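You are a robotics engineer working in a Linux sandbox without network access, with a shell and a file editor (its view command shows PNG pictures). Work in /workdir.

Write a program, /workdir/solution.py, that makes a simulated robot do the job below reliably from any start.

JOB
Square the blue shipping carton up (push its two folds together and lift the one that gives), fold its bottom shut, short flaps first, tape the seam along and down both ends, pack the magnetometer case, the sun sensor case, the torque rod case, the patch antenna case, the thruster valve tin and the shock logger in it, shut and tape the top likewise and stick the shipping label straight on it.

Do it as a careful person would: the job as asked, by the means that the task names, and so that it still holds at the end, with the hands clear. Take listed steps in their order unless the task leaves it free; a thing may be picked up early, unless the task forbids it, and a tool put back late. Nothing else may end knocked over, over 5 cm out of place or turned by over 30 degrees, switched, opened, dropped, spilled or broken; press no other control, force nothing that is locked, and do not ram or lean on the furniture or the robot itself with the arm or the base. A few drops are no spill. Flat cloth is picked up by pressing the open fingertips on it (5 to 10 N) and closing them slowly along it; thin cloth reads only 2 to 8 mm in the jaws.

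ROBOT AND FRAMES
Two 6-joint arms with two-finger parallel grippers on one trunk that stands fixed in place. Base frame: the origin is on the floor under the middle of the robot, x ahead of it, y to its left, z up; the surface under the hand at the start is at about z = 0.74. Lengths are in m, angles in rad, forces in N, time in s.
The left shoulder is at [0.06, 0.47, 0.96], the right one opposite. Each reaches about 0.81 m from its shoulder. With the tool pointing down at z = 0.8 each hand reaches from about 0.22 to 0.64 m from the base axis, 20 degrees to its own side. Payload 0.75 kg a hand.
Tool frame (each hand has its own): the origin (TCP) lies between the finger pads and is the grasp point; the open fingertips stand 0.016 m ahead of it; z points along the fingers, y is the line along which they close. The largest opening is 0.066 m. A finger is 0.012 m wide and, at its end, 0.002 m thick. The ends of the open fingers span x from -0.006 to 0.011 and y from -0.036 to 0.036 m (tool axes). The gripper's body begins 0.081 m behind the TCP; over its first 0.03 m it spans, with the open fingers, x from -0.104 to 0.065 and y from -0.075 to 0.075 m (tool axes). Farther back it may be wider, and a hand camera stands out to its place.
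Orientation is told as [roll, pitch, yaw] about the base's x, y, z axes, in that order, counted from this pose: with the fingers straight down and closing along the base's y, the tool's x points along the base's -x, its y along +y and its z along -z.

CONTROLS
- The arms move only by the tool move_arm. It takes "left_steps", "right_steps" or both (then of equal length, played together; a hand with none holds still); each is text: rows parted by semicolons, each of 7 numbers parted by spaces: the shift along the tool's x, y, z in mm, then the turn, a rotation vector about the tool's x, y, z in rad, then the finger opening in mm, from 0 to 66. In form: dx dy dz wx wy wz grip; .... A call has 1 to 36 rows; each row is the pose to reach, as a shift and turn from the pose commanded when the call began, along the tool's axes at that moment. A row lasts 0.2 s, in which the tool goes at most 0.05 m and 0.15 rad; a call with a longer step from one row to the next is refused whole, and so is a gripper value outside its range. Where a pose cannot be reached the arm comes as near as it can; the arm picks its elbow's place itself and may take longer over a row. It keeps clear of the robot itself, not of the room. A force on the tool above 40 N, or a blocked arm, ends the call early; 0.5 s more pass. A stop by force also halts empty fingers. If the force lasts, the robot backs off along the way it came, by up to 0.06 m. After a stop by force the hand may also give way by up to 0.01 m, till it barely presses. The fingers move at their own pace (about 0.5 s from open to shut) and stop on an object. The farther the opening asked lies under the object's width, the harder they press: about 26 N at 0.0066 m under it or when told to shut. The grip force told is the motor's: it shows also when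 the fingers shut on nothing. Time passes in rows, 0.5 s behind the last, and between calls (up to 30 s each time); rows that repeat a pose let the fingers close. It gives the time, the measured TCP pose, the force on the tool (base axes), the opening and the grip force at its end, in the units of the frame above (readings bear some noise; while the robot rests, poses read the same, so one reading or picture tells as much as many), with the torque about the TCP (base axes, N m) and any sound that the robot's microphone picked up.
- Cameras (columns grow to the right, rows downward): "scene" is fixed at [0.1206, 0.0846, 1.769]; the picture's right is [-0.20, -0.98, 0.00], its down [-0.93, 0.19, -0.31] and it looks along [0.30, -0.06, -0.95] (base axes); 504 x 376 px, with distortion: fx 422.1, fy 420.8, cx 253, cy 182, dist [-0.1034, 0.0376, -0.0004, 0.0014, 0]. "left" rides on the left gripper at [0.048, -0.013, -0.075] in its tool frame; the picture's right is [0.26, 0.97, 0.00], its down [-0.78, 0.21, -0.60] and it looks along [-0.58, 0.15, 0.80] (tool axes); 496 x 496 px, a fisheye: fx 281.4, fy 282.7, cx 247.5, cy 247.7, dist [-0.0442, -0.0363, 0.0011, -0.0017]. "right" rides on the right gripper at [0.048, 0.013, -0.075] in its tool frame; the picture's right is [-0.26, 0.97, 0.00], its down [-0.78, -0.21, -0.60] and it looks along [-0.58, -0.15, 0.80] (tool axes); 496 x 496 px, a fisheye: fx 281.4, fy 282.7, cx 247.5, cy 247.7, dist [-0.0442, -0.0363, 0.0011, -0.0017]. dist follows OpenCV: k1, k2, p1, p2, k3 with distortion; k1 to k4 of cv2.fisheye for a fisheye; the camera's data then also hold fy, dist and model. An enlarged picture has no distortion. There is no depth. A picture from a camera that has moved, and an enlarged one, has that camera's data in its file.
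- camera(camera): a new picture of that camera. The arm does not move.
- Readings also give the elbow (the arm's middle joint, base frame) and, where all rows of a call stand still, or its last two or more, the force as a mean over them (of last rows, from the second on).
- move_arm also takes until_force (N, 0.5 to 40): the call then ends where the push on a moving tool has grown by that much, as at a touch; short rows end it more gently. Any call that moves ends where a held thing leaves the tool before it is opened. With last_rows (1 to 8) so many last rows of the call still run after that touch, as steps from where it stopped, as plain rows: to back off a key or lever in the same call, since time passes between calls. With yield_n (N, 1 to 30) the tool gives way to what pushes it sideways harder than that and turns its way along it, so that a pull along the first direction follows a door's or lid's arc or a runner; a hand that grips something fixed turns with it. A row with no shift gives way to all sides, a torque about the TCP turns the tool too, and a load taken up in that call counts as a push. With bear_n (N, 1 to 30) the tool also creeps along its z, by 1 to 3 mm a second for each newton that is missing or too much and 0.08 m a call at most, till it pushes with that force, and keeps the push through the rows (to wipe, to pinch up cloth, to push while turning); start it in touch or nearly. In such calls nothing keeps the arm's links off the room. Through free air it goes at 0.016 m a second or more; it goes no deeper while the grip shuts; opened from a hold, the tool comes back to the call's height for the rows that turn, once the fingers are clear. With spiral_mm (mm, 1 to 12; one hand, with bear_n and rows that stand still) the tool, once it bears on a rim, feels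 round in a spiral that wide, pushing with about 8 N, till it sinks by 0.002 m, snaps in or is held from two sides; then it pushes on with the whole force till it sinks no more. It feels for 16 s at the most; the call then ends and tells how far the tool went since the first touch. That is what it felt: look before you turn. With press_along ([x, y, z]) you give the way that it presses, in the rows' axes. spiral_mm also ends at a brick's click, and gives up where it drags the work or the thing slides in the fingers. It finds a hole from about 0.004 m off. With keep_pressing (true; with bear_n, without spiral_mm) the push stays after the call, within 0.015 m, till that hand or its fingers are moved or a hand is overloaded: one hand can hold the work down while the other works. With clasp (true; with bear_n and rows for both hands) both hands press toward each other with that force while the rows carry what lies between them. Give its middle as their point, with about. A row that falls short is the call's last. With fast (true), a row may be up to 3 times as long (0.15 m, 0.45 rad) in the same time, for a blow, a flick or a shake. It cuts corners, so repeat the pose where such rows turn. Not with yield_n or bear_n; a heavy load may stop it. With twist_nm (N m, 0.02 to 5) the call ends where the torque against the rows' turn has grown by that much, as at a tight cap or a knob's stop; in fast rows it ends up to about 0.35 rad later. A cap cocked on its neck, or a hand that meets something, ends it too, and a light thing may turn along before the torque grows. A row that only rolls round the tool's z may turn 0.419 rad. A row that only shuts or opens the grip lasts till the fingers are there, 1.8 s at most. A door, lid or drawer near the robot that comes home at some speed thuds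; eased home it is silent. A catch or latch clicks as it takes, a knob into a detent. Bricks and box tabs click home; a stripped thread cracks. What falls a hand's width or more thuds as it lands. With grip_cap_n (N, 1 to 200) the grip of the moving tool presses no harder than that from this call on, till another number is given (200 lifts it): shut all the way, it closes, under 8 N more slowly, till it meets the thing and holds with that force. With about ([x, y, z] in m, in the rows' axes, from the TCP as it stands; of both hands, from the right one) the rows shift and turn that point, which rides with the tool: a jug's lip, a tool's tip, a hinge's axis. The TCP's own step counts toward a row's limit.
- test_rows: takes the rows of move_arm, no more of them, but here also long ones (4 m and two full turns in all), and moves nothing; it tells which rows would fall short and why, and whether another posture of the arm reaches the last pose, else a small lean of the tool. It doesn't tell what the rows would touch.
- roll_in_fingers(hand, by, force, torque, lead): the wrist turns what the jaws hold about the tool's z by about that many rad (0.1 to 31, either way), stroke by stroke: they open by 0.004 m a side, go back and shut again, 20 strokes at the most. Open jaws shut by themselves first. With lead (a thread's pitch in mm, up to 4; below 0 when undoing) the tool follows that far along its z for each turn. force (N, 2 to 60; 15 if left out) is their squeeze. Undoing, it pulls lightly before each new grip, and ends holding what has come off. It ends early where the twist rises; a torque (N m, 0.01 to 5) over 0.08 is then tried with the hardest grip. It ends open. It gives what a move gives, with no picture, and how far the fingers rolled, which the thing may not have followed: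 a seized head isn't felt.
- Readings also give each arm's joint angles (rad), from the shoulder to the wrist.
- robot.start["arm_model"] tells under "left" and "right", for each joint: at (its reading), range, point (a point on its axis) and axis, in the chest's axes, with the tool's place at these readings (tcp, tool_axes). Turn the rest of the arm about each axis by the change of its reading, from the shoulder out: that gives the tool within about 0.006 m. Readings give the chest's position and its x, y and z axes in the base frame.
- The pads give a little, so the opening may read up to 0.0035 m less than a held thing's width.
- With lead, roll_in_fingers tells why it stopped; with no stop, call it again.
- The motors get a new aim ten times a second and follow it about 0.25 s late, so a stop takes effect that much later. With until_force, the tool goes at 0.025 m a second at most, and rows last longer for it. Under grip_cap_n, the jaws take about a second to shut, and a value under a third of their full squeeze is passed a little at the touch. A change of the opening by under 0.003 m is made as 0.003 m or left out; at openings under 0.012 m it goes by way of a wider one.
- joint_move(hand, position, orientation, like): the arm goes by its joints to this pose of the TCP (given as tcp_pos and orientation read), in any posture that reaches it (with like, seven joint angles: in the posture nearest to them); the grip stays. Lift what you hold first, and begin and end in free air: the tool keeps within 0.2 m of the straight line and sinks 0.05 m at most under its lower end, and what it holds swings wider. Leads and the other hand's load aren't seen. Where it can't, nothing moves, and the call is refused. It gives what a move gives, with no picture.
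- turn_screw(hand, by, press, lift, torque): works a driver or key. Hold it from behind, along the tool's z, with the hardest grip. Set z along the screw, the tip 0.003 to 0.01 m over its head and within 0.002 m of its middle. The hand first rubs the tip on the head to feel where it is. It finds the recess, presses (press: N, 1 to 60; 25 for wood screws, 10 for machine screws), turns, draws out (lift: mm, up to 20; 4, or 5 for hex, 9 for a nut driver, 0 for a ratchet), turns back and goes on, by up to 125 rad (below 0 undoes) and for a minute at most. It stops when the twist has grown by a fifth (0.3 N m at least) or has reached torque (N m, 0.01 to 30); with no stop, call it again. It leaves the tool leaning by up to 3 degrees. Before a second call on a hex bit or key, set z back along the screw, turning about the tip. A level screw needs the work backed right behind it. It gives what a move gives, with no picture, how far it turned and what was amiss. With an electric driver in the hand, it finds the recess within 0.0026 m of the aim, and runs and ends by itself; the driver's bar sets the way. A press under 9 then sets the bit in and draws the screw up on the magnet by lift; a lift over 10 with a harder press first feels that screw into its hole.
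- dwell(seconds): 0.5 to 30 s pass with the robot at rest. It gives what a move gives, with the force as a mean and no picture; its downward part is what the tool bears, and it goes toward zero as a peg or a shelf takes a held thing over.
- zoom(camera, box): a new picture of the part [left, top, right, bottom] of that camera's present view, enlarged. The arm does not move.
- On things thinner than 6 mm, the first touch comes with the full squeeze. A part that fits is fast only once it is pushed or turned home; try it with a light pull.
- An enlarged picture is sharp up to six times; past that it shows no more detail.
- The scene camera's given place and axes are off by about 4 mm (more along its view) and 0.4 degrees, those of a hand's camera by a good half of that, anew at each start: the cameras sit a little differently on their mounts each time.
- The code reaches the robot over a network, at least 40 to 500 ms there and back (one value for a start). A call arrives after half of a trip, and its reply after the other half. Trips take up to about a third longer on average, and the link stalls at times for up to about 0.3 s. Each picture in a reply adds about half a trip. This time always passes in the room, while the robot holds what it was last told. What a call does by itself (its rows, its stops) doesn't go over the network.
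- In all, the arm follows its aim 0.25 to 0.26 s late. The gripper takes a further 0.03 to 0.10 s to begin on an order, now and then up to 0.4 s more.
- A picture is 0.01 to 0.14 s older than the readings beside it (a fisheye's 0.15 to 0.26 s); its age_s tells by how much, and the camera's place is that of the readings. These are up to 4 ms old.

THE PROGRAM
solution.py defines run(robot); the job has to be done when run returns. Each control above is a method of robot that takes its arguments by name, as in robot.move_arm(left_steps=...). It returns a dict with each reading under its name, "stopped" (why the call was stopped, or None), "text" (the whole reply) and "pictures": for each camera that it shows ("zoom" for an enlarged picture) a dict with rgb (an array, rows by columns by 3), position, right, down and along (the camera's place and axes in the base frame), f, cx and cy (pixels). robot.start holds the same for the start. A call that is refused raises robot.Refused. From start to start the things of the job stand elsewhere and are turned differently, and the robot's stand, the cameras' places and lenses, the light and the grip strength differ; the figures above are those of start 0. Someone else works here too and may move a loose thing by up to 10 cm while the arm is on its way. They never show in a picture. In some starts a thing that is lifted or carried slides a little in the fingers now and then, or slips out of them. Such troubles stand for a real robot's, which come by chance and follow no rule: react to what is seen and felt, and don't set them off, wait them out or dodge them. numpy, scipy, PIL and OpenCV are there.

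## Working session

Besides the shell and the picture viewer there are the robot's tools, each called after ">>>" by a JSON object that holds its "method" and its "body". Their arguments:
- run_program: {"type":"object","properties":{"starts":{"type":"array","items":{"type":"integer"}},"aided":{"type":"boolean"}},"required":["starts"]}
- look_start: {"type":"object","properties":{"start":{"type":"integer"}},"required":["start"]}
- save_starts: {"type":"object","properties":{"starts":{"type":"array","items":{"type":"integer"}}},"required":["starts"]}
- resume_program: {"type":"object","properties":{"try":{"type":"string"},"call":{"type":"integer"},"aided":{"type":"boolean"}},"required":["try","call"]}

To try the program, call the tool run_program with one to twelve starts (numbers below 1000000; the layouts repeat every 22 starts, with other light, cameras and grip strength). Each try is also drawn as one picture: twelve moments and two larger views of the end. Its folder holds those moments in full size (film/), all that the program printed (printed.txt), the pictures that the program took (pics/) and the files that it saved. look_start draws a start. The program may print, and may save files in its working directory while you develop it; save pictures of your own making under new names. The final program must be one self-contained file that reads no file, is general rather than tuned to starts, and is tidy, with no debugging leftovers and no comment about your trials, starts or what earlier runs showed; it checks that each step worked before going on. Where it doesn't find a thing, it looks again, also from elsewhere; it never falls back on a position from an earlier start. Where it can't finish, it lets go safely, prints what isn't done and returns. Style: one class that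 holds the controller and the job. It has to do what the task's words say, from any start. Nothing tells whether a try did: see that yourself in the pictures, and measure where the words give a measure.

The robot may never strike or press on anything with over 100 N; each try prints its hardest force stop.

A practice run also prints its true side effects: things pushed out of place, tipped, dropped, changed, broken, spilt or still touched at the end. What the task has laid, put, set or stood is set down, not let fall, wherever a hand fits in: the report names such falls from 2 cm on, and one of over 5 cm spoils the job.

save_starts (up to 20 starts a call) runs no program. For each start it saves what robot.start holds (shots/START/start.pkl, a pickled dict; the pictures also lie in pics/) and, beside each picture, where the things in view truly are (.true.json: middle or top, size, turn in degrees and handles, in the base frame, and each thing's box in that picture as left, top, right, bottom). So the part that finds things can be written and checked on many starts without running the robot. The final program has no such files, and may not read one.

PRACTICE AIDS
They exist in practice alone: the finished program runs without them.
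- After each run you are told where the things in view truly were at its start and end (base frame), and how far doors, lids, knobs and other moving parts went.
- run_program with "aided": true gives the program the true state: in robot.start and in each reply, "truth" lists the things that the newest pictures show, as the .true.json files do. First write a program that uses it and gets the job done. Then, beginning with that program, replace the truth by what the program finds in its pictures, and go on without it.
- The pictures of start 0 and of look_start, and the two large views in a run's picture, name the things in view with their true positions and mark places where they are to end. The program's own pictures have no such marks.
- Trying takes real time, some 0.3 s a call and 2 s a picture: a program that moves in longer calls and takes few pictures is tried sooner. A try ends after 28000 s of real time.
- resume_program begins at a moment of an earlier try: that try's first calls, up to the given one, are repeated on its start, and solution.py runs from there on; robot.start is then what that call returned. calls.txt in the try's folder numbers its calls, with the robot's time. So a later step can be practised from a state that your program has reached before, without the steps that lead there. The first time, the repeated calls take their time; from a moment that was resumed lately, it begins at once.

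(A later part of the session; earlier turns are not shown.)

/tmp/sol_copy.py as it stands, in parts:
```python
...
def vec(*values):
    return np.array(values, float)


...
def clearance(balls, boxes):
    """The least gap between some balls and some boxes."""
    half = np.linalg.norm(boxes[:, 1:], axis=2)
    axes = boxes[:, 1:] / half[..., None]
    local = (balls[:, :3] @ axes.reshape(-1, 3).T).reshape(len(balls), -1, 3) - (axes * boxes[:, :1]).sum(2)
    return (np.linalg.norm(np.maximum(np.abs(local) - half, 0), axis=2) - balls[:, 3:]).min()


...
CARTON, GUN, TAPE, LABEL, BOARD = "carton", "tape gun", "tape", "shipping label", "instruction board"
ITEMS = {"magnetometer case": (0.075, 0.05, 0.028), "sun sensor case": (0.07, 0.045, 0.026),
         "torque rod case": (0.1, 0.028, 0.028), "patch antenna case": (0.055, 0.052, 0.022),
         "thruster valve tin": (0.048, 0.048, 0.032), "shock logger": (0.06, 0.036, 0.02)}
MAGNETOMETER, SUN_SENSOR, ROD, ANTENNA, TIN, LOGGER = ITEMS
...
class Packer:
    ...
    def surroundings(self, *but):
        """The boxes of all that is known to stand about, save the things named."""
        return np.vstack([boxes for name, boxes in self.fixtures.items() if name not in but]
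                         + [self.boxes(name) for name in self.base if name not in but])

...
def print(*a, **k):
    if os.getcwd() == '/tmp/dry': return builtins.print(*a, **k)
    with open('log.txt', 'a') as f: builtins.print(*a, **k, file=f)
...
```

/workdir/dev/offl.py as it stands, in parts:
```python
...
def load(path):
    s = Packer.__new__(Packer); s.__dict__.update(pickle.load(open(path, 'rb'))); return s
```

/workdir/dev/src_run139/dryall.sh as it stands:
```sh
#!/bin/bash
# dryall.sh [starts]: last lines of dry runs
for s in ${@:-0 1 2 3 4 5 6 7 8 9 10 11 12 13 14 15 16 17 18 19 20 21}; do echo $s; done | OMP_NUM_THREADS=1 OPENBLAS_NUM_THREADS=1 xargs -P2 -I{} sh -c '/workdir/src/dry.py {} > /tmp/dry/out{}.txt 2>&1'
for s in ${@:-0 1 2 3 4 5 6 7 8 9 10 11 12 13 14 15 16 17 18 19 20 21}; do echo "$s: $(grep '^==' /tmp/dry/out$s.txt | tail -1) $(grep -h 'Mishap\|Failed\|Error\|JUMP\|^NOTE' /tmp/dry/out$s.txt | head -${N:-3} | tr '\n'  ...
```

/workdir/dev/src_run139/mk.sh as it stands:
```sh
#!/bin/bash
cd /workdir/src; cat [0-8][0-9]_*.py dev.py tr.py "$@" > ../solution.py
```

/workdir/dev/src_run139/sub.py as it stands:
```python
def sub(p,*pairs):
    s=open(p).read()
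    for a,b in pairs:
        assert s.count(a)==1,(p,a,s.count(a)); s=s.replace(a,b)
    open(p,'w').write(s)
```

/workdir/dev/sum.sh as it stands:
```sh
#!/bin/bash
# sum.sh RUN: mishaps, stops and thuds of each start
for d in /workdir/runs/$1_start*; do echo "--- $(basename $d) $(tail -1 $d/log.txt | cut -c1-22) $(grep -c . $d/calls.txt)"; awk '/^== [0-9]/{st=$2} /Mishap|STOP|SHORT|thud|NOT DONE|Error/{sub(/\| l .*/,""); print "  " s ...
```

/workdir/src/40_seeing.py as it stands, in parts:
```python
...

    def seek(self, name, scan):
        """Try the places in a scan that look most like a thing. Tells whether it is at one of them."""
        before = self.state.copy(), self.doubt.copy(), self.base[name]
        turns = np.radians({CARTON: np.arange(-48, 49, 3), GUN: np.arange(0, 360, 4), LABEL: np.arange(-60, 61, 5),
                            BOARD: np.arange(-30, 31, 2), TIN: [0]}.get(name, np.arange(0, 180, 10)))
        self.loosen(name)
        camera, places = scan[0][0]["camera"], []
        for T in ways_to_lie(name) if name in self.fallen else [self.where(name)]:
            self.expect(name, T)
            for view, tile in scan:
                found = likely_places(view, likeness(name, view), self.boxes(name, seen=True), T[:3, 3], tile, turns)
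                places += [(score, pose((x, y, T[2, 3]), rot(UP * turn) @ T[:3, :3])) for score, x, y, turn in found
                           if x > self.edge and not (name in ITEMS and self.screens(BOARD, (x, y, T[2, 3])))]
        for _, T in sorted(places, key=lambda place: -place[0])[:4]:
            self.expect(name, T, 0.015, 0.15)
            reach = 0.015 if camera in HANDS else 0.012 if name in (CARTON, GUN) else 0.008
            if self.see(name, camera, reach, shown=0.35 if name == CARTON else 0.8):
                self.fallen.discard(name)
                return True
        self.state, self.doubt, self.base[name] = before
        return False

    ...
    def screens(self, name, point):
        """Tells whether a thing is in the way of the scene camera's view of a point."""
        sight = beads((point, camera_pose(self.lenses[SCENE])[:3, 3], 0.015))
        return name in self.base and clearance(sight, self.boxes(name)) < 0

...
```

```bash
cd /workdir; dev/sum.sh 141 | grep -v SHORT | cut -c1-130; awk '/checkpoint s6/{p=1} p' runs/141_start1064/log.txt | cut -c1-170 | head -48
```

```text
--- 141_start1029 [637] t=1474 end | l [ 637
  12: [429] t=972 STOP stopped in row 7 (left hand): the held thing left the tool; the commanded pose is now the measured o 
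  12: Mishap: the thruster valve tin slipped out of the left hand.
--- 141_start1034 [650] t=1538 end | l [ 650
  10: Mishap: the fingers don't get round the torque rod case.
--- 141_start1038 [646] t=1590 end | l [ 646
--- 141_start1047 [662] t=1659 end | l [ 662
  3: Mishap: the left hand can't reach [ 0.41 -0.13  0.77].
  10: [417] t=1043 STOP stopped in row 4 (right hand): the held thing left the tool; the commanded pose is now the measured  
  10: Mishap: the torque rod case slipped out of the right hand.
--- 141_start1061 [594] t=1430 end | l [ 594
--- 141_start1064 [627] t=936 end | l [0 627
  7: Mishap: the shock logger is nowhere to be seen.
  7: Mishap: the shock logger is nowhere to be seen.
  7: Mishap: the shock logger is nowhere to be seen.
  7: Mishap: the shock logger is nowhere to be seen.
  7: NOT DONE turn the carton over
--- 141_start1099 [641] t=1587 end | l [ 641
--- 141_start138 [973] t=2057 end | l [ 973
checkpoint s6 call 306
NOTE 0.35,-0.14,138 
== 7 turn the carton over
  [308] fit magnetometer scene 0.56 [0.55  0.168 0.754] 114.1  
  [308] fit sun scene 1.02 [0.29  0.325 0.753] 83.9  
  [308] fit torque scene 0.56 [0.386 0.251 0.754] 144.8  
  [308] fit patch scene 0.78 [0.491 0.431 0.751] 57.2  
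  [308] fit thruster scene 0.40 [0.364 0.387 0.756] 0.0  
  [309] fit thruster scene 0.99 [0.365 0.388 0.756] 0.0  
  [308] fit shock scene 0.00 [0.473 0.306 0.75 ] 41.7  
  [310] fit shock scene 0.00 [0.473 0.306 0.75 ] 41.7  
  [312] fit shock scene 0.52 [0.485 0.439 0.75 ] 61.3  
  [313] fit shock scene 0.10 [0.361 0.214 0.75 ] 139.4  
  [314] fit shock scene 0.09 [0.343 0.192 0.75 ] 139.0  
  [316] fit shock scene 0.54 [0.485 0.439 0.75 ] 61.2  
  [317] fit shock scene 0.10 [0.361 0.214 0.75 ] 139.4  
  [318] fit shock scene 0.08 [0.344 0.194 0.75 ] 139.0  
  [329] fit shock left 0.33 [0.55  0.179 0.75 ] -155.2  [-0.3 -0.1  0.   1.5  1.2  0.1]
  [331] fit shock left 0.26 [0.522 0.205 0.75 ] 117.3  [-0.2  0.   0.1  1.5  1.2  0.1]
  [336] fit shock left 0.32 [0.301 0.341 0.75 ] 173.3  [-0.2  0.   0.1  1.4  1.2  0.1]
  [338] fit shock left 0.26 [0.292 0.372 0.75 ] 82.4  [-0.2  0.   0.1  1.5  1.2  0.1]
  [340] fit shock left 0.28 [0.378 0.259 0.75 ] 147.0  [-0.2  0.   0.1  1.4  1.2  0.1]
  [345] fit shock left 0.38 [0.486 0.435 0.75 ] 59.6  [-0.2  0.   0.1  1.5  1.2  0.1]
  [347] fit shock left 0.24 [0.452 0.44  0.75 ] 150.9  [-0.2  0.   0.1  1.5  1.2  0.1]
  [349] fit shock left 0.17 [0.474 0.416 0.75 ] 59.6  [-0.3  0.   0.1  1.4  1.2  0.1]
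  [354] fit shock left 0.40 [0.549 0.185 0.75 ] -157.6  [-0.2  0.   0.1  1.5  1.2  0.1]
  [356] fit shock left 0.29 [0.524 0.209 0.75 ] 115.1  [-0.2  0.   0.1  1.5  1.2  0.1]
  [358] fit shock left 0.39 [0.54  0.182 0.75 ] -155.5  [-0.3  0.   0.1  1.4  1.3  0.1]
  [366] fit shock left 0.22 [0.377 0.263 0.75 ] 145.2  [-0.3  0.   0.1  1.4  1.2  0.1]
  [368] fit shock left 0.41 [0.295 0.186 0.75 ] -157.0  [-0.2  0.   0.1  1.5  1.2  0.1]
  [370] fit shock left 0.23 [0.339 0.266 0.75 ] 56.3  [-0.2  0.   0.1  1.5  1.2  0.1]
  [375] fit shock left 0.35 [0.3   0.357 0.75 ] 172.9  [-0.2  0.   0.1  1.5  1.2  0.1]
  [383] fit shock scene 0.42 [ 0.538 -0.42   0.75 ] 49.8  
  [384] fit shock scene 0.54 [0.485 0.439 0.75 ] 61.2  
  [385] fit shock scene 0.00 [ 0.521 -0.072  0.75 ] 71.7  
  [386] fit shock scene 0.34 [ 0.523 -0.419  0.75 ] 139.3  
Mishap: the shock logger is nowhere to be seen.
  [387] fit magnetometer scene 0.53 [0.55  0.168 0.754] 114.0  
  [388] fit magnetometer scene 1.02 [0.551 0.167 0.754] 114.1  
  [387] fit sun scene 1.11 [0.29  0.329 0.753] 84.3  
  [387] fit torque scene 0.54 [0.386 0.251 0.754] 144.8  
  [389] fit torque scene 0.62 [0.387 0.251 0.754] 145.0  
  [387] fit patch scene 0.78 [0.491 0.431 0.751] 57.1  
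  [387] fit thruster scene 0.35 [0.364 0.387 0.756] 0.0  
  [390] fit thruster scene 1.00 [0.365 0.388 0.756] 0.0  
  [387] fit shock scene 0.00 [0.473 0.306 0.75 ] 41.7  
  [391] fit shock scene 0.00 [0.473 0.306 0.75 ] 41.7  
  [393] fit shock scene 0.52 [0.485 0.439 0.75 ] 61.2  
```

```bash
cd /workdir; grep -n "^ITEMS" -A4 src/05_shapes.py; grep -n "^def clearance" -A8 src/05_shapes.py; grep -n "fit patch\|fit shock" runs/141_start1064/log.txt | head -24 | cut -c1-90; grep -h "Mishap" runs/1[2-4]*/log.txt | sed 's/\[.*\]//' | sort | uniq -c | sort -rn | head -24
```

```text
114:ITEMS = {"magnetometer case": (0.075, 0.05, 0.028), "sun sensor case": (0.07, 0.045, 0.026),
115-         "torque rod case": (0.1, 0.028, 0.028), "patch antenna case": (0.055, 0.052, 0.022),
116-         "thruster valve tin": (0.048, 0.048, 0.032), "shock logger": (0.06, 0.036, 0.02)}
117-MAGNETOMETER, SUN_SENSOR, ROD, ANTENNA, TIN, LOGGER = ITEMS
118-SLOTS = {MAGNETOMETER: (-0.074, -0.036), SUN_SENSOR: (0.007, -0.036), ANTENNA: (0.079, -0.036),
50:def clearance(balls, boxes):
51-    """The least gap between some balls and some boxes."""
52-    half = np.linalg.norm(boxes[:, 1:], axis=2)
53-    axes = boxes[:, 1:] / half[..., None]
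54-    local = (balls[:, :3] @ axes.reshape(-1, 3).T).reshape(len(balls), -1, 3) - (axes * boxes[:, :1]).sum(2)
55-    return (np.linalg.norm(np.maximum(np.abs(local) - half, 0), axis=2) - balls[:, 3:]).min()
56-
57-
58-FINGER = beads(*[((0, 0.001, -0.006), (side * 0.013, 0.009, -0.045), 0.007) for side in (-1, 1)],
20:  [44] fit patch scene 0.97 [0.477 0.296 0.751] 35.5  
22:  [46] fit shock scene 0.54 [0.473 0.307 0.75 ] 41.4  
23:  [47] fit shock scene 0.40 [0.546 0.194 0.75 ] 35.8  
24:  [54] fit shock scene 0.56 [0.473 0.307 0.75 ] 41.6  
33:  [58] fit patch scene 0.76 [0.477 0.297 0.751] 35.8  
36:  [58] fit shock scene 0.54 [0.473 0.308 0.75 ] 41.2  
37:  [60] fit shock scene 0.56 [0.473 0.307 0.75 ] 41.7  
62:  [82] fit patch left 0.96 [0.475 0.295 0.751] 36.9  [-0.3  0.2  0.3  1.8  1.1 -0.3]
74:  [98] fit patch scene 0.75 [0.491 0.429 0.751] 57.1  
118:  [141] fit patch scene 0.77 [0.491 0.431 0.751] 57.2  
121:  [141] fit shock scene 0.00 [0.473 0.306 0.75 ] 41.7  
122:  [145] fit shock scene 0.00 [0.473 0.306 0.75 ] 41.7  
139:  [164] fit patch scene 0.78 [0.491 0.431 0.751] 57.2  
142:  [164] fit shock scene 0.00 [0.473 0.306 0.75 ] 41.7  
143:  [168] fit shock scene 0.00 [0.473 0.306 0.75 ] 41.7  
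173:  [201] fit patch scene 0.00 [0.492 0.431 0.751] 57.1  
174:  [204] fit patch scene 0.60 [0.491 0.432 0.751] 57.2  
177:  [201] fit shock scene 0.00 [0.473 0.306 0.75 ] 41.7  
178:  [206] fit shock scene 0.00 [0.473 0.306 0.75 ] 41.7  
269:  [308] fit patch scene 0.78 [0.491 0.431 0.751] 57.2  
272:  [308] fit shock scene 0.00 [0.473 0.306 0.75 ] 41.7  
273:  [310] fit shock scene 0.00 [0.473 0.306 0.75 ] 41.7  
274:  [312] fit shock scene 0.52 [0.485 0.439 0.75 ] 61.3  
275:  [313] fit shock scene 0.10 [0.361 0.214 0.75 ] 139.4  
      5 Mishap: the left hand was stopped on its way.
      5 Mishap: the carton is nowhere to be seen.
      4 Mishap: there is no room to take the magnetometer case.
      4 Mishap: the torque rod case is nowhere to be seen.
      4 Mishap: the table's edge is nowhere to be seen.
      4 Mishap: the sun sensor case is nowhere to be seen.
      4 Mishap: the shock logger is nowhere to be seen.
      4 Mishap: the left hand's camera doesn't show the carton.
      3 Mishap: the torque rod case slipped out of the left hand.
      3 Mishap: the thruster valve tin isn't between the fingers.
      3 Mishap: the patch antenna case slipped out of the left hand.
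      3 Mishap: the left hand can't reach .
      3 Mishap: something is in the way of the sun sensor case.
      3 Mishap: 'shipping label'.
      2 Mishap: the thruster valve tin slipped out of the left hand.
      2 Mishap: the sun sensor case isn't between the fingers.
      2 Mishap: the fingers don't get round the sun sensor case.
      1 Mishap: the torque rod case slipped out of the right hand.
      1 Mishap: the torque rod case isn't between the fingers.
      1 Mishap: the tape gun slipped out of the right hand.
      1 Mishap: the sun sensor case slipped out of the left hand.
      1 Mishap: the shock logger isn't between the fingers.
      1 Mishap: the right hand can't reach .
      1 Mishap: the patch antenna case isn't between the fingers.
```

```bash
cd /workdir/src; PYTHONPATH=. python3 - <<'E'
from sub import sub
sub('40_seeing.py',('''                           if x > self.edge and not (name in ITEMS and self.screens(BOARD, (x, y, T[2, 3])))]
''','''                           if self.could_lie(name, vec(x, y, T[2, 3]))]
'''),
('''    def seek(self, name, scan):
''','''    def could_lie(self, name, point):
        """Tells whether a point is on the table and, for a thing to be packed, not in another or behind the board."""
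        taken = clearance(vec(*point, 0.003)[None], self.surroundings(name, "clutter")) < 0
        return point[0] > self.edge and not (name in ITEMS and (taken or self.screens(BOARD, point)))

    def seek(self, name, scan):
'''))
E
awk 'length>120' [0-8]*.py; ./mk.sh y.py; cp ../solution.py /tmp/sol_copy.py; SOL=/tmp/sol_copy.py N=8 ./dryall.sh 1 2>&1 | tail -5; cd ..; python3 - <<'E'
exec(open('/workdir/dev/offl.py').read())
s=load('runs/141_start1064/s6.pkl')
print(s.could_lie(LOGGER, vec(0.485,0.439,0.75)), s.could_lie(LOGGER, vec(0.284,0.19,0.75)), s.could_lie(ANTENNA, vec(0.485,0.439,0.75)), s.could_lie(CARTON, vec(0.4,0,0.74)))
E
```

```text
1: == 18 see that the label is straight NOTE 0.35,0.00,90  NOTE 0.35,-0.16,135  NOTE 0.35,0.04,90  NOTE 0.35,-0.10,145   dry end 1 1269.7
False True True True
```

>>> {"method": "run_program", "body": {"starts": [1064,144,145,146,147,148,149,150,151,152,153,154]}}

```text
start 1064: the program ran to its end; ended at 1483 s after 636 calls; force stops 0; side effects: none; picture: runs/142_start1064/film.png
truly, at the start (base frame, m): blue shipping carton middle [0.396, -0.042, 0.742], turned -89.0 degrees; magnetometer case middle [0.553, 0.166, 0.754], turned 115.0 degrees; blue shipping carton inside top [0.351, -0.043, 0.828], turned -89.0 degrees; sun sensor case middle [0.293, 0.323, 0.753], turned 84.0 degrees; torque rod case middle [0.381, 0.162, 0.754], turned 129.0 degrees; patch antenna case middle [0.48, 0.294, 0.751], turned 128.0 degrees; thruster valve tin middle [0.368, 0.384, 0.756], turned -117.0 degrees; shock logger middle [0.284, 0.19, 0.75], turned 113.0 degrees; shipping label middle [0.678, -0.421, 0.815], turned -109.0 degrees; blue shipping carton front bottom flap middle [0.302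, -0.043, 0.742], turned to 0.0 degrees (shut 90.0, open 0.0); blue shipping carton left bottom flap middle [0.305, -0.008, 0.749], turned to 0.0 degrees (shut 90.0, open 0.0); blue shipping carton left wall middle [0.395, -0.007, 0.749], turned to 2.0 degrees (shut 90.0, open 0.0); blue shipping carton back bottom flap middle [0.304, -0.213, 0.752], turned to 0.0 degrees (shut 90.0, open 0.0); blue shipping carton back wall middle [0.398, -0.212, 0.752], turned to 178.0 degrees (shut 90.0, open 0.0); blue shipping carton left top flap middle [0.485, -0.006, 0.749], turned to 0.0 degrees (shut 90.0, open 0.0); blue shipping carton front top flap middle [0.49, -0.041, 0.742], turned to 0.0 degrees (shut 90.0, open 0.0)
truly, at the end (base frame, m): blue shipping carton middle [0.399, -0.028, 0.792], turned -30.0 degrees; magnetometer case middle [0.437, -0.108, 0.761], turned 146.0 degrees; blue shipping carton inside top [0.356, -0.104, 0.748], turned -30.0 degrees; sun sensor case middle [0.371, -0.066, 0.758], turned -30.0 degrees; torque rod case middle [0.394, -0.164, 0.761], turned -28.0 degrees; patch antenna case middle [0.305, -0.03, 0.758], turned 156.0 degrees; thruster valve tin middle [0.327, -0.132, 0.759], turned -55.0 degrees; shock logger middle [0.27, -0.093, 0.757], turned -29.0 degrees; shipping label middle [0.334, -0.135, 0.845], turned 59.0 degrees
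truly, parts that move: blue shipping carton front bottom flap turns from 90 (shut) to 0 (open) degrees: 0 at the start, 0 to 90.3 on the way, 90 at the end; blue shipping carton left bottom flap turns from 90 (shut) to 0 (open) degrees: 0 at the start, 0 to 149.6 on the way, 89.7 at the end; blue shipping carton left wall turns from 90 (shut) to 0 (open) degrees: 2 at the start, 2 to 101.8 on the way, 90.9 at the end; blue shipping carton back bottom flap turns from 90 (shut) to 0 (open) degrees: 0 at the start, -0.2 to 90.3 on the way, 90 at the end; blue shipping carton back wall turns from 90 (shut) to 0 (open) degrees: 178 at the start, 45 to 178 on the way, 89.1 at the end; blue shipping carton left top flap turns from 90 (shut) to 0 (open) degrees: 0 at the start, 0 to 143.6 on the way, 89.9 at the end; blue shipping carton front top flap turns from 90 (shut) to 0 (open) degrees: 0 at the start, -0.1 to 90.3 on the way, 90.2 at the end; blue shipping carton back top flap turns from 90 (shut) to 0 (open) degrees: 0 at the start, -0.4 to 90.3 on the way, 90 at the end

start 144: the program ran to its end; ended at 1471 s after 571 calls; force stops 0; side effects: none; picture: runs/142_start144/film.png
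truly, at the start (base frame, m): blue shipping carton middle [0.42, 0.055, 0.742], turned -90.0 degrees; magnetometer case middle [0.663, 0.275, 0.754], turned -92.0 degrees; blue shipping carton inside top [0.375, 0.055, 0.828], turned -90.0 degrees; sun sensor case middle [0.514, 0.262, 0.753], turned -75.0 degrees; torque rod case middle [0.603, 0.081, 0.754], turned 78.0 degrees; patch antenna case middle [0.407, 0.405, 0.751], turned 53.0 degrees; thruster valve tin middle [0.539, 0.415, 0.756], turned -114.0 degrees; shock logger middle [0.29, 0.425, 0.75], turned 98.0 degrees; shipping label middle [0.685, -0.35, 0.815], turned -90.0 degrees; blue shipping carton back bottom flap middle [0.326, -0.115, 0.752], turned to 0.0 degrees (shut 90.0, open 0.0); blue shipping carton back wall middle [0.42, -0.115, 0.752], turned to 178.0 degrees (shut 90.0, open 0.0); blue shipping carton front bottom flap middle [0.326, 0.055, 0.742], turned to 0.0 degrees (shut 90.0, open 0.0); blue shipping carton left bottom flap middle [0.33, 0.09, 0.749], turned to 0.0 degrees (shut 90.0, open 0.0); blue shipping carton left wall middle [0.42, 0.09, 0.749], turned to 2.0 degrees (shut 90.0, open 0.0); blue shipping carton back top flap middle [0.514, -0.115, 0.752], turned to 0.0 degrees (shut 90.0, open 0.0); blue shipping carton front top flap middle [0.514, 0.055, 0.742], turned to 0.0 degrees (shut 90.0, open 0.0)
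truly, at the end (base frame, m): blue shipping carton middle [0.392, -0.033, 0.792], turned -31.0 degrees; magnetometer case middle [0.426, -0.116, 0.761], turned -35.0 degrees; blue shipping carton inside top [0.347, -0.108, 0.748], turned -31.0 degrees; sun sensor case middle [0.376, -0.057, 0.756], turned 148.0 degrees; patch antenna case middle [0.294, -0.032, 0.758], turned -25.0 degrees; thruster valve tin middle [0.311, -0.132, 0.761], turned -58.0 degrees; shock logger middle [0.259, -0.093, 0.757], turned -37.0 degrees; shipping label middle [0.322, -0.138, 0.845], turned 59.0 degrees
truly, parts that move: blue shipping carton back bottom flap turns from 90 (shut) to 0 (open) degrees: 0 at the start, -0.9 to 90.3 on the way, 90 at the end; blue shipping carton back wall turns from 90 (shut) to 0 (open) degrees: 178 at the start, 45 to 178 on the way, 89.1 at the end; blue shipping carton front bottom flap turns from 90 (shut) to 0 (open) degrees: 0 at the start, -0.5 to 90.3 on the way, 90 at the end; blue shipping carton left bottom flap turns from 90 (shut) to 0 (open) degrees: 0 at the start, 0 to 149.6 on the way, 89.7 at the end; blue shipping carton left wall turns from 90 (shut) to 0 (open) degrees: 2 at the start, 2 to 92.1 on the way, 90.9 at the end; blue shipping carton back top flap turns from 90 (shut) to 0 (open) degrees: 0 at the start, -1 to 90.3 on the way, 90 at the end; blue shipping carton front top flap turns from 90 (shut) to 0 (open) degrees: 0 at the start, -0.2 to 90.3 on the way, 90.2 at the end; blue shipping carton left top flap turns from 90 (shut) to 0 (open) degrees: 0 at the start, 0 to 143.6 on the way, 89.9 at the end

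start 145: the program ran to its end; ended at 942 s after 316 calls; force stops 0; side effects: none; picture: runs/142_start145/film.png
truly, at the start (base frame, m): magnetometer case middle [0.44, 0.094, 0.754], turned -1.0 degrees; blue shipping carton inside top [0.375, -0.145, 0.828], turned -90.0 degrees; sun sensor case middle [0.282, 0.02, 0.753], turned 94.0 degrees; torque rod case middle [0.677, -0.176, 0.754], turned 80.0 degrees; patch antenna case middle [0.598, -0.082, 0.751], turned 155.0 degrees; thruster valve tin middle [0.552, 0.23, 0.756], turned 157.0 degrees; shock logger middle [0.469, 0.225, 0.75], turned 51.0 degrees; shipping label middle [0.685, -0.55, 0.815], turned -90.0 degrees; blue shipping carton back wall middle [0.42, -0.315, 0.752], turned to 178.0 degrees (shut 90.0, open 0.0); blue shipping carton back bottom flap middle [0.326, -0.315, 0.752], turned to 0.0 degrees (shut 90.0, open 0.0); blue shipping carton back top flap middle [0.514, -0.315, 0.752], turned to 0.0 degrees (shut 90.0, open 0.0); blue shipping carton left wall middle [0.42, -0.11, 0.749], turned to 2.0 degrees (shut 90.0, open 0.0); blue shipping carton left bottom flap middle [0.33, -0.11, 0.749], turned to 0.0 degrees (shut 90.0, open 0.0); blue shipping carton front bottom flap middle [0.326, -0.145, 0.742], turned to 0.0 degrees (shut 90.0, open 0.0); blue shipping carton front top flap middle [0.514, -0.145, 0.742], turned to 0.0 degrees (shut 90.0, open 0.0); blue shipping carton left top flap middle [0.51, -0.11, 0.749], turned to 0.0 degrees (shut 90.0, open 0.0)
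truly, at the end (base frame, m): magnetometer case middle [0.338, 0.252, 0.754], turned -39.0 degrees; blue shipping carton inside top [0.309, -0.003, 0.828], turned -92.0 degrees; sun sensor case middle [0.392, 0.35, 0.753], turned -21.0 degrees; torque rod case middle [0.599, -0.215, 0.754], turned 81.0 degrees; patch antenna case middle [0.6, -0.083, 0.751], turned 158.0 degrees; thruster valve tin middle [0.552, 0.23, 0.756], turned 157.0 degrees; shock logger middle [0.469, 0.225, 0.75], turned 51.0 degrees; shipping label middle [0.685, -0.55, 0.815], turned -90.0 degrees; red tape gun middle [0.429, -0.569, 0.769], turned 6.0 degrees
truly, parts that move: blue shipping carton back wall turns from 90 (shut) to 0 (open) degrees: 178 at the start, 45 to 178 on the way, 88 at the end; blue shipping carton back bottom flap turns from 90 (shut) to 0 (open) degrees: 0 at the start, -0.6 to 90.3 on the way, 90.1 at the end; blue shipping carton back top flap turns from 90 (shut) to 0 (open) degrees: 0 at the start, -2.1 to 1.4 on the way, 1.4 at the end; blue shipping carton left wall turns from 90 (shut) to 0 (open) degrees: 2 at the start, 2 to 92.1 on the way, 92 at the end; blue shipping carton left bottom flap turns from 90 (shut) to 0 (open) degrees: 0 at the start, 0 to 148.1 on the way, 89.8 at the end; blue shipping carton front bottom flap turns from 90 (shut) to 0 (open) degrees: 0 at the start, 0 to 90.3 on the way, 90.1 at the end; blue shipping carton front top flap turns from 90 (shut) to 0 (open) degrees: 0 at the start, 0 to 2.5 on the way, -0 at the end; blue shipping carton left top flap turns from 90 (shut) to 0 (open) degrees: 0 at the start, 0 to 0 on the way, 0 at the end
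NOT DONE turn the carton over

start 146: the program ran to its end; ended at 1450 s after 580 calls; force stops 0; side effects: none; picture: runs/142_start146/film.png
truly, at the start (base frame, m): blue shipping carton middle [0.348, 0.043, 0.742], turned -75.0 degrees; magnetometer case middle [0.558, 0.056, 0.754], turned -70.0 degrees; blue shipping carton inside top [0.305, 0.032, 0.828], turned -75.0 degrees; sun sensor case middle [0.383, 0.255, 0.753], turned -149.0 degrees; torque rod case middle [0.477, 0.344, 0.754], turned 107.0 degrees; patch antenna case middle [0.612, 0.172, 0.751], turned -87.0 degrees; thruster valve tin middle [0.632, 0.355, 0.756], turned 150.0 degrees; shock logger middle [0.367, 0.363, 0.75], turned -15.0 degrees; shipping label middle [0.734, -0.352, 0.815], turned -64.0 degrees; blue shipping carton back wall middle [0.391, -0.121, 0.752], turned to 178.0 degrees (shut 90.0, open 0.0); blue shipping carton back bottom flap middle [0.301, -0.145, 0.752], turned to 0.0 degrees (shut 90.0, open 0.0); blue shipping carton back top flap middle [0.482, -0.097, 0.752], turned to 0.0 degrees (shut 90.0, open 0.0); blue shipping carton front bottom flap middle [0.257, 0.019, 0.742], turned to 0.0 degrees (shut 90.0, open 0.0); blue shipping carton left wall middle [0.339, 0.077, 0.749], turned to 2.0 degrees (shut 90.0, open 0.0); blue shipping carton left bottom flap middle [0.252, 0.054, 0.749], turned to 0.0 degrees (shut 90.0, open 0.0); blue shipping carton front top flap middle [0.438, 0.067, 0.742], turned to 0.0 degrees (shut 90.0, open 0.0)
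truly, at the end (base frame, m): blue shipping carton middle [0.393, -0.032, 0.792], turned -33.0 degrees; magnetometer case middle [0.431, -0.113, 0.761], turned -36.0 degrees; blue shipping carton inside top [0.347, -0.105, 0.748], turned -33.0 degrees; sun sensor case middle [0.372, -0.061, 0.758], turned 145.0 degrees; torque rod case middle [0.382, -0.167, 0.761], turned 153.0 degrees; patch antenna case middle [0.305, -0.025, 0.758], turned 65.0 degrees; thruster valve tin middle [0.32, -0.118, 0.761], turned 24.0 degrees; shock logger middle [0.266, -0.079, 0.757], turned -31.0 degrees; shipping label middle [0.321, -0.137, 0.845], turned 59.0 degrees
truly, parts that move: blue shipping carton back wall turns from 90 (shut) to 0 (open) degrees: 178 at the start, 45 to 178 on the way, 89 at the end; blue shipping carton back bottom flap turns from 90 (shut) to 0 (open) degrees: 0 at the start, -0.4 to 90.3 on the way, 90 at the end; blue shipping carton back top flap turns from 90 (shut) to 0 (open) degrees: 0 at the start, -2.1 to 90.3 on the way, 90 at the end; blue shipping carton front bottom flap turns from 90 (shut) to 0 (open) degrees: 0 at the start, 0 to 90.3 on the way, 90 at the end; blue shipping carton left wall turns from 90 (shut) to 0 (open) degrees: 2 at the start, 2 to 95.4 on the way, 91 at the end; blue shipping carton left bottom flap turns from 90 (shut) to 0 (open) degrees: 0 at the start, 0 to 149.7 on the way, 89.7 at the end; blue shipping carton front top flap turns from 90 (shut) to 0 (open) degrees: 0 at the start, -2.3 to 90.3 on the way, 90.2 at the end; blue shipping carton left top flap turns from 90 (shut) to 0 (open) degrees: 0 at the start, 0 to 143.6 on the way, 89.9 at the end

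start 147: the program ran to its end; ended at 1421 s after 585 calls; force stops 0; side effects: none; picture: runs/142_start147/film.png
truly, at the start (base frame, m): blue shipping carton middle [0.405, 0.02, 0.742], turned -92.0 degrees; magnetometer case middle [0.405, 0.212, 0.754], turned -92.0 degrees; blue shipping carton inside top [0.36, 0.021, 0.828], turned -92.0 degrees; sun sensor case middle [0.32, 0.285, 0.753], turned -23.0 degrees; torque rod case middle [0.588, 0.131, 0.754], turned -102.0 degrees; patch antenna case middle [0.434, 0.302, 0.751], turned -161.0 degrees; thruster valve tin middle [0.58, 0.308, 0.756], turned -88.0 degrees; shock logger middle [0.387, 0.394, 0.75], turned 103.0 degrees; shipping label middle [0.674, -0.364, 0.815], turned -60.0 degrees; blue shipping carton front bottom flap middle [0.311, 0.023, 0.742], turned to 0.0 degrees (shut 90.0, open 0.0); blue shipping carton left bottom flap middle [0.316, 0.058, 0.749], turned to 0.0 degrees (shut 90.0, open 0.0); blue shipping carton left wall middle [0.406, 0.055, 0.749], turned to 2.0 degrees (shut 90.0, open 0.0); blue shipping carton back bottom flap middle [0.306, -0.147, 0.752], turned to 0.0 degrees (shut 90.0, open 0.0); blue shipping carton back wall middle [0.4, -0.15, 0.752], turned to 178.0 degrees (shut 90.0, open 0.0); blue shipping carton front top flap middle [0.499, 0.017, 0.742], turned to 0.0 degrees (shut 90.0, open 0.0); blue shipping carton left top flap middle [0.496, 0.052, 0.749], turned to 0.0 degrees (shut 90.0, open 0.0)
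truly, at the end (base frame, m): blue shipping carton middle [0.391, -0.03, 0.792], turned -31.0 degrees; magnetometer case middle [0.43, -0.111, 0.761], turned -34.0 degrees; blue shipping carton inside top [0.346, -0.104, 0.748], turned -31.0 degrees; sun sensor case middle [0.357, -0.064, 0.759], turned -32.0 degrees; torque rod case middle [0.378, -0.164, 0.761], turned -29.0 degrees; patch antenna case middle [0.292, -0.027, 0.758], turned -116.0 degrees; thruster valve tin middle [0.31, -0.126, 0.761], turned -31.0 degrees; shock logger middle [0.255, -0.086, 0.757], turned -29.0 degrees; shipping label middle [0.318, -0.132, 0.845], turned 59.0 degrees
truly, parts that move: blue shipping carton front bottom flap turns from 90 (shut) to 0 (open) degrees: 0 at the start, -0.2 to 90.3 on the way, 90 at the end; blue shipping carton left bottom flap turns from 90 (shut) to 0 (open) degrees: 0 at the start, 0 to 151.3 on the way, 89.7 at the end; blue shipping carton left wall turns from 90 (shut) to 0 (open) degrees: 2 at the start, 2 to 92.1 on the way, 91 at the end; blue shipping carton back bottom flap turns from 90 (shut) to 0 (open) degrees: 0 at the start, 0 to 90.4 on the way, 90 at the end; blue shipping carton back wall turns from 90 (shut) to 0 (open) degrees: 178 at the start, 45 to 178 on the way, 89 at the end; blue shipping carton front top flap turns from 90 (shut) to 0 (open) degrees: 0 at the start, 0 to 90.3 on the way, 90 at the end; blue shipping carton left top flap turns from 90 (shut) to 0 (open) degrees: 0 at the start, 0 to 143.6 on the way, 89.8 at the end; blue shipping carton back top flap turns from 90 (shut) to 0 (open) degrees: 0 at the start, -0.6 to 90.4 on the way, 90.1 at the end

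start 148: the program ran to its end; ended at 1775 s after 642 calls; force stops 0; side effects: none; picture: runs/142_start148/film.png
truly, at the start (base frame, m): blue shipping carton middle [0.419, -0.099, 0.742], turned -82.0 degrees; magnetometer case middle [0.435, 0.313, 0.754], turned -99.0 degrees; blue shipping carton inside top [0.375, -0.105, 0.828], turned -82.0 degrees; sun sensor case middle [0.38, 0.136, 0.753], turned -87.0 degrees; torque rod case middle [0.483, 0.124, 0.754], turned 68.0 degrees; patch antenna case middle [0.617, -0.072, 0.751], turned 44.0 degrees; thruster valve tin middle [0.297, 0.206, 0.756], turned -136.0 degrees; shock logger middle [0.641, 0.111, 0.75], turned 110.0 degrees; shipping label middle [0.647, -0.507, 0.815], turned -89.0 degrees; blue shipping carton left bottom flap middle [0.325, -0.076, 0.749], turned to 0.0 degrees (shut 90.0, open 0.0); blue shipping carton front bottom flap middle [0.326, -0.111, 0.742], turned to 0.0 degrees (shut 90.0, open 0.0); blue shipping carton left wall middle [0.414, -0.064, 0.749], turned to 2.0 degrees (shut 90.0, open 0.0); blue shipping carton back bottom flap middle [0.348, -0.28, 0.752], turned to 0.0 degrees (shut 90.0, open 0.0); blue shipping carton back wall middle [0.441, -0.267, 0.752], turned to 178.0 degrees (shut 90.0, open 0.0); blue shipping carton left top flap middle [0.503, -0.052, 0.749], turned to 0.0 degrees (shut 90.0, open 0.0); blue shipping carton front top flap middle [0.512, -0.087, 0.742], turned to 0.0 degrees (shut 90.0, open 0.0)
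truly, at the end (base frame, m): blue shipping carton middle [0.391, -0.03, 0.792], turned -31.0 degrees; magnetometer case middle [0.429, -0.111, 0.761], turned -36.0 degrees; blue shipping carton inside top [0.346, -0.104, 0.748], turned -31.0 degrees; sun sensor case middle [0.359, -0.062, 0.758], turned 148.0 degrees; torque rod case middle [0.381, -0.164, 0.761], turned 154.0 degrees; thruster valve tin middle [0.313, -0.133, 0.759], turned 58.0 degrees; shock logger middle [0.259, -0.088, 0.757], turned -31.0 degrees; shipping label middle [0.325, -0.135, 0.845], turned 59.0 degrees; red tape gun middle [0.418, -0.592, 0.769], turned 7.0 degrees
truly, parts that move: blue shipping carton left bottom flap turns from 90 (shut) to 0 (open) degrees: 0 at the start, 0 to 150.5 on the way, 89.7 at the end; blue shipping carton front bottom flap turns from 90 (shut) to 0 (open) degrees: 0 at the start, 0 to 90.3 on the way, 90 at the end; blue shipping carton left wall turns from 90 (shut) to 0 (open) degrees: 2 at the start, 2 to 92.1 on the way, 90.9 at the end; blue shipping carton back bottom flap turns from 90 (shut) to 0 (open) degrees: 0 at the start, 0 to 90.3 on the way, 90 at the end; blue shipping carton back wall turns from 90 (shut) to 0 (open) degrees: 178 at the start, 45 to 178 on the way, 89.1 at the end; blue shipping carton left top flap turns from 90 (shut) to 0 (open) degrees: 0 at the start, 0 to 143.6 on the way, 89.9 at the end; blue shipping carton front top flap turns from 90 (shut) to 0 (open) degrees: 0 at the start, -0.1 to 90.2 on the way, 90.1 at the end; blue shipping carton back top flap turns from 90 (shut) to 0 (open) degrees: 0 at the start, -0.7 to 90.4 on the way, 90 at the end

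start 149: the program ran to its end; ended at 1624 s after 603 calls; force stops 0; side effects: none; picture: runs/142_start149/film.png
truly, at the start (base frame, m): blue shipping carton middle [0.501, -0.066, 0.742], turned -78.0 degrees; magnetometer case middle [0.482, 0.399, 0.754], turned 148.0 degrees; blue shipping carton inside top [0.457, -0.075, 0.828], turned -78.0 degrees; sun sensor case middle [0.303, 0.098, 0.753], turned -88.0 degrees; torque rod case middle [0.502, 0.192, 0.754], turned 58.0 degrees; patch antenna case middle [0.373, 0.236, 0.751], turned 124.0 degrees; thruster valve tin middle [0.568, 0.302, 0.756], turned -62.0 degrees; shock logger middle [0.382, 0.395, 0.75], turned -60.0 degrees; shipping label middle [0.682, -0.435, 0.815], turned -72.0 degrees; blue shipping carton left bottom flap middle [0.406, -0.051, 0.749], turned to 0.0 degrees (shut 90.0, open 0.0); blue shipping carton front bottom flap middle [0.409, -0.086, 0.742], turned to 0.0 degrees (shut 90.0, open 0.0); blue shipping carton back bottom flap middle [0.444, -0.252, 0.752], turned to 0.0 degrees (shut 90.0, open 0.0); blue shipping carton left wall middle [0.494, -0.032, 0.749], turned to 2.0 degrees (shut 90.0, open 0.0); blue shipping carton back wall middle [0.536, -0.232, 0.752], turned to 178.0 degrees (shut 90.0, open 0.0); blue shipping carton left top flap middle [0.582, -0.013, 0.749], turned to 0.0 degrees (shut 90.0, open 0.0); blue shipping carton front top flap middle [0.593, -0.047, 0.742], turned to 0.0 degrees (shut 90.0, open 0.0)
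truly, at the end (base frame, m): blue shipping carton middle [0.394, -0.03, 0.792], turned -31.0 degrees; magnetometer case middle [0.424, -0.106, 0.761], turned 145.0 degrees; blue shipping carton inside top [0.35, -0.104, 0.748], turned -31.0 degrees; sun sensor case middle [0.361, -0.064, 0.759], turned 148.0 degrees; torque rod case middle [0.382, -0.164, 0.761], turned 154.0 degrees; patch antenna case middle [0.3, -0.029, 0.758], turned -24.0 degrees; thruster valve tin middle [0.314, -0.128, 0.761], turned 174.0 degrees; shock logger middle [0.26, -0.09, 0.757], turned 144.0 degrees; shipping label middle [0.332, -0.138, 0.845], turned 59.0 degrees; red tape gun middle [0.445, -0.493, 0.769], turned 34.0 degrees
truly, parts that move: blue shipping carton left bottom flap turns from 90 (shut) to 0 (open) degrees: 0 at the start, 0 to 149.7 on the way, 89.7 at the end; blue shipping carton front bottom flap turns from 90 (shut) to 0 (open) degrees: 0 at the start, 0 to 90.4 on the way, 90 at the end; blue shipping carton back bottom flap turns from 90 (shut) to 0 (open) degrees: 0 at the start, 0 to 90.4 on the way, 90 at the end; blue shipping carton left wall turns from 90 (shut) to 0 (open) degrees: 2 at the start, 2 to 92.1 on the way, 90.9 at the end; blue shipping carton back wall turns from 90 (shut) to 0 (open) degrees: 178 at the start, 45 to 178 on the way, 89.1 at the end; blue shipping carton left top flap turns from 90 (shut) to 0 (open) degrees: 0 at the start, 0 to 143.6 on the way, 89.9 at the end; blue shipping carton front top flap turns from 90 (shut) to 0 (open) degrees: 0 at the start, -0.2 to 90.3 on the way, 90.2 at the end; blue shipping carton back top flap turns from 90 (shut) to 0 (open) degrees: 0 at the start, -1.2 to 90.3 on the way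, 89.9 at the end

start 150: the program ran to its end; ended at 1453 s after 609 calls; force stops 0; side effects: none; picture: runs/142_start150/film.png
truly, at the start (base frame, m): blue shipping carton middle [0.393, -0.013, 0.742], turned -91.0 degrees; magnetometer case middle [0.471, 0.161, 0.754], turned -173.0 degrees; blue shipping carton inside top [0.349, -0.012, 0.828], turned -91.0 degrees; sun sensor case middle [0.506, 0.271, 0.753], turned 82.0 degrees; torque rod case middle [0.605, 0.142, 0.754], turned 38.0 degrees; patch antenna case middle [0.33, 0.392, 0.751], turned -32.0 degrees; thruster valve tin middle [0.616, 0.33, 0.756], turned -165.0 degrees; shock logger middle [0.383, 0.208, 0.75], turned -49.0 degrees; shipping label middle [0.769, -0.404, 0.815], turned -67.0 degrees; blue shipping carton front bottom flap middle [0.299, -0.011, 0.742], turned to 0.0 degrees (shut 90.0, open 0.0); blue shipping carton left bottom flap middle [0.304, 0.024, 0.749], turned to 0.0 degrees (shut 90.0, open 0.0); blue shipping carton back bottom flap middle [0.295, -0.18, 0.752], turned to 0.0 degrees (shut 90.0, open 0.0); blue shipping carton left wall middle [0.394, 0.022, 0.749], turned to 2.0 degrees (shut 90.0, open 0.0); blue shipping carton back wall middle [0.389, -0.183, 0.752], turned to 178.0 degrees (shut 90.0, open 0.0); blue shipping carton front top flap middle [0.487, -0.015, 0.742], turned to 0.0 degrees (shut 90.0, open 0.0); blue shipping carton left top flap middle [0.484, 0.02, 0.749], turned to 0.0 degrees (shut 90.0, open 0.0)
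truly, at the end (base frame, m): blue shipping carton middle [0.4, -0.029, 0.792], turned -30.0 degrees; magnetometer case middle [0.437, -0.106, 0.761], turned -36.0 degrees; blue shipping carton inside top [0.356, -0.104, 0.748], turned -30.0 degrees; sun sensor case middle [0.372, -0.061, 0.758], turned -30.0 degrees; torque rod case middle [0.394, -0.152, 0.761], turned -24.0 degrees; patch antenna case middle [0.301, -0.021, 0.758], turned -113.0 degrees; thruster valve tin middle [0.325, -0.121, 0.761], turned 71.0 degrees; shock logger middle [0.269, -0.082, 0.757], turned 153.0 degrees; shipping label middle [0.334, -0.138, 0.845], turned 60.0 degrees
truly, parts that move: blue shipping carton front bottom flap turns from 90 (shut) to 0 (open) degrees: 0 at the start, 0 to 90.3 on the way, 90 at the end; blue shipping carton left bottom flap turns from 90 (shut) to 0 (open) degrees: 0 at the start, 0 to 148.4 on the way, 89.7 at the end; blue shipping carton back bottom flap turns from 90 (shut) to 0 (open) degrees: 0 at the start, 0 to 90.3 on the way, 90 at the end; blue shipping carton left wall turns from 90 (shut) to 0 (open) degrees: 2 at the start, 2 to 92.1 on the way, 90.9 at the end; blue shipping carton back wall turns from 90 (shut) to 0 (open) degrees: 178 at the start, 45 to 178 on the way, 89.1 at the end; blue shipping carton front top flap turns from 90 (shut) to 0 (open) degrees: 0 at the start, -2.7 to 90.3 on the way, 90.1 at the end; blue shipping carton left top flap turns from 90 (shut) to 0 (open) degrees: 0 at the start, 0 to 143.6 on the way, 89.8 at the end; blue shipping carton back top flap turns from 90 (shut) to 0 (open) degrees: 0 at the start, -0.9 to 90.3 on the way, 90 at the end

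start 151: the program ran to its end; ended at 1353 s after 548 calls; force stops 0; side effects: none; picture: runs/142_start151/film.png
truly, at the start (base frame, m): blue shipping carton middle [0.42, 0.055, 0.742], turned -90.0 degrees; magnetometer case middle [0.599, 0.328, 0.754], turned -18.0 degrees; blue shipping carton inside top [0.375, 0.055, 0.828], turned -90.0 degrees; sun sensor case middle [0.32, 0.26, 0.753], turned -2.0 degrees; torque rod case middle [0.616, 0.216, 0.754], turned -130.0 degrees; patch antenna case middle [0.436, 0.402, 0.751], turned 171.0 degrees; thruster valve tin middle [0.58, 0.42, 0.756], turned 146.0 degrees; shock logger middle [0.416, 0.295, 0.75], turned 76.0 degrees; shipping label middle [0.685, -0.35, 0.815], turned -90.0 degrees; blue shipping carton back bottom flap middle [0.326, -0.115, 0.752], turned to 0.0 degrees (shut 90.0, open 0.0); blue shipping carton front bottom flap middle [0.326, 0.055, 0.742], turned to 0.0 degrees (shut 90.0, open 0.0); blue shipping carton back wall middle [0.42, -0.115, 0.752], turned to 178.0 degrees (shut 90.0, open 0.0); blue shipping carton left bottom flap middle [0.33, 0.09, 0.749], turned to 0.0 degrees (shut 90.0, open 0.0); blue shipping carton left wall middle [0.42, 0.09, 0.749], turned to 2.0 degrees (shut 90.0, open 0.0); blue shipping carton back top flap middle [0.514, -0.115, 0.752], turned to 0.0 degrees (shut 90.0, open 0.0); blue shipping carton front top flap middle [0.514, 0.055, 0.742], turned to 0.0 degrees (shut 90.0, open 0.0)
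truly, at the end (base frame, m): blue shipping carton middle [0.395, -0.029, 0.792], turned -32.0 degrees; magnetometer case middle [0.43, -0.11, 0.761], turned 145.0 degrees; blue shipping carton inside top [0.349, -0.103, 0.748], turned -32.0 degrees; sun sensor case middle [0.363, -0.065, 0.758], turned -32.0 degrees; torque rod case middle [0.385, -0.163, 0.761], turned 155.0 degrees; patch antenna case middle [0.298, -0.027, 0.758], turned 64.0 degrees; thruster valve tin middle [0.319, -0.129, 0.759], turned -151.0 degrees; shock logger middle [0.264, -0.089, 0.757], turned -29.0 degrees; shipping label middle [0.327, -0.137, 0.846], turned 58.0 degrees
truly, parts that move: blue shipping carton back bottom flap turns from 90 (shut) to 0 (open) degrees: 0 at the start, 0 to 90.3 on the way, 90 at the end; blue shipping carton front bottom flap turns from 90 (shut) to 0 (open) degrees: 0 at the start, -0.1 to 90.3 on the way, 90 at the end; blue shipping carton back wall turns from 90 (shut) to 0 (open) degrees: 178 at the start, 45 to 178 on the way, 89.4 at the end; blue shipping carton left bottom flap turns from 90 (shut) to 0 (open) degrees: 0 at the start, 0 to 149.3 on the way, 89.7 at the end; blue shipping carton left wall turns from 90 (shut) to 0 (open) degrees: 2 at the start, 2 to 92.1 on the way, 90.6 at the end; blue shipping carton back top flap turns from 90 (shut) to 0 (open) degrees: 0 at the start, -0.9 to 90.4 on the way, 90 at the end; blue shipping carton front top flap turns from 90 (shut) to 0 (open) degrees: 0 at the start, 0 to 90.3 on the way, 90.1 at the end; blue shipping carton left top flap turns from 90 (shut) to 0 (open) degrees: 0 at the start, 0 to 143.6 on the way, 89.9 at the end

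start 152: the program ran to its end; ended at 1561 s after 637 calls; force stops 0; side effects: none; picture: runs/142_start152/film.png
truly, at the start (base frame, m): blue shipping carton middle [0.289, 0.018, 0.742], turned -76.0 degrees; magnetometer case middle [0.463, 0.297, 0.754], turned -53.0 degrees; blue shipping carton inside top [0.245, 0.007, 0.828], turned -76.0 degrees; sun sensor case middle [0.333, 0.276, 0.753], turned -154.0 degrees; torque rod case middle [0.591, 0.309, 0.754], turned 17.0 degrees; patch antenna case middle [0.527, 0.196, 0.751], turned -44.0 degrees; thruster valve tin middle [0.522, 0.037, 0.756], turned -171.0 degrees; shock logger middle [0.4, 0.415, 0.75], turned -13.0 degrees; shipping label middle [0.677, -0.356, 0.815], turned -88.0 degrees; blue shipping carton left top flap middle [0.367, 0.074, 0.749], turned to 0.0 degrees (shut 90.0, open 0.0); blue shipping carton left wall middle [0.28, 0.052, 0.749], turned to 2.0 degrees (shut 90.0, open 0.0); blue shipping carton back wall middle [0.33, -0.147, 0.752], turned to 178.0 degrees (shut 90.0, open 0.0); blue shipping carton left bottom flap middle [0.193, 0.031, 0.749], turned to 0.0 degrees (shut 90.0, open 0.0); blue shipping carton front bottom flap middle [0.198, -0.005, 0.742], turned to 0.0 degrees (shut 90.0, open 0.0); blue shipping carton back bottom flap middle [0.239, -0.169, 0.752], turned to 0.0 degrees (shut 90.0, open 0.0); blue shipping carton front top flap middle [0.38, 0.041, 0.742], turned to 0.0 degrees (shut 90.0, open 0.0)
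truly, at the end (base frame, m): blue shipping carton middle [0.392, -0.028, 0.792], turned -32.0 degrees; magnetometer case middle [0.423, -0.105, 0.761], turned -36.0 degrees; blue shipping carton inside top [0.346, -0.101, 0.748], turned -32.0 degrees; sun sensor case middle [0.359, -0.062, 0.758], turned 148.0 degrees; torque rod case middle [0.38, -0.164, 0.761], turned -27.0 degrees; patch antenna case middle [0.298, -0.025, 0.758], turned -120.0 degrees; thruster valve tin middle [0.314, -0.13, 0.759], turned -116.0 degrees; shock logger middle [0.259, -0.087, 0.757], turned -30.0 degrees; shipping label middle [0.324, -0.132, 0.845], turned 58.0 degrees
truly, parts that move: blue shipping carton left top flap turns from 90 (shut) to 0 (open) degrees: 0 at the start, 0 to 143.6 on the way, 89.9 at the end; blue shipping carton left wall turns from 90 (shut) to 0 (open) degrees: 2 at the start, 2 to 92.1 on the way, 90.8 at the end; blue shipping carton back wall turns from 90 (shut) to 0 (open) degrees: 178 at the start, 45 to 178 on the way, 89.2 at the end; blue shipping carton left bottom flap turns from 90 (shut) to 0 (open) degrees: 0 at the start, 0 to 148.6 on the way, 89.7 at the end; blue shipping carton front bottom flap turns from 90 (shut) to 0 (open) degrees: 0 at the start, 0 to 90.3 on the way, 90 at the end; blue shipping carton back bottom flap turns from 90 (shut) to 0 (open) degrees: 0 at the start, -0.9 to 90.3 on the way, 90 at the end; blue shipping carton front top flap turns from 90 (shut) to 0 (open) degrees: 0 at the start, -0.1 to 90.3 on the way, 90.2 at the end; blue shipping carton back top flap turns from 90 (shut) to 0 (open) degrees: 0 at the start, -0.8 to 90.3 on the way, 90 at the end

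start 153: the program ran to its end; ended at 1499 s after 614 calls; force stops 0; side effects: none; picture: runs/142_start153/film.png
truly, at the start (base frame, m): magnetometer case middle [0.417, 0.339, 0.754], turned -151.0 degrees; blue shipping carton inside top [0.406, -0.053, 0.828], turned -106.0 degrees; sun sensor case middle [0.548, 0.326, 0.753], turned 133.0 degrees; torque rod case middle [0.59, 0.104, 0.754], turned -58.0 degrees; patch antenna case middle [0.491, 0.129, 0.751], turned 123.0 degrees; thruster valve tin middle [0.309, 0.13, 0.756], turned 179.0 degrees; shock logger middle [0.399, 0.216, 0.75], turned 135.0 degrees; shipping label middle [0.776, -0.412, 0.815], turned -110.0 degrees; blue shipping carton front bottom flap middle [0.359, -0.039, 0.742], turned to 0.0 degrees (shut 90.0, open 0.0); blue shipping carton left bottom flap middle [0.373, -0.007, 0.749], turned to 0.0 degrees (shut 90.0, open 0.0); blue shipping carton back bottom flap middle [0.311, -0.202, 0.752], turned to 0.0 degrees (shut 90.0, open 0.0); blue shipping carton left wall middle [0.459, -0.032, 0.749], turned to 2.0 degrees (shut 90.0, open 0.0); blue shipping carton back wall middle [0.401, -0.229, 0.752], turned to 178.0 degrees (shut 90.0, open 0.0); blue shipping carton front top flap middle [0.539, -0.092, 0.742], turned to 0.0 degrees (shut 90.0, open 0.0); blue shipping carton left top flap middle [0.545, -0.057, 0.749], turned to 0.0 degrees (shut 90.0, open 0.0); blue shipping carton back top flap middle [0.491, -0.255, 0.752], turned to 0.0 degrees (shut 90.0, open 0.0)
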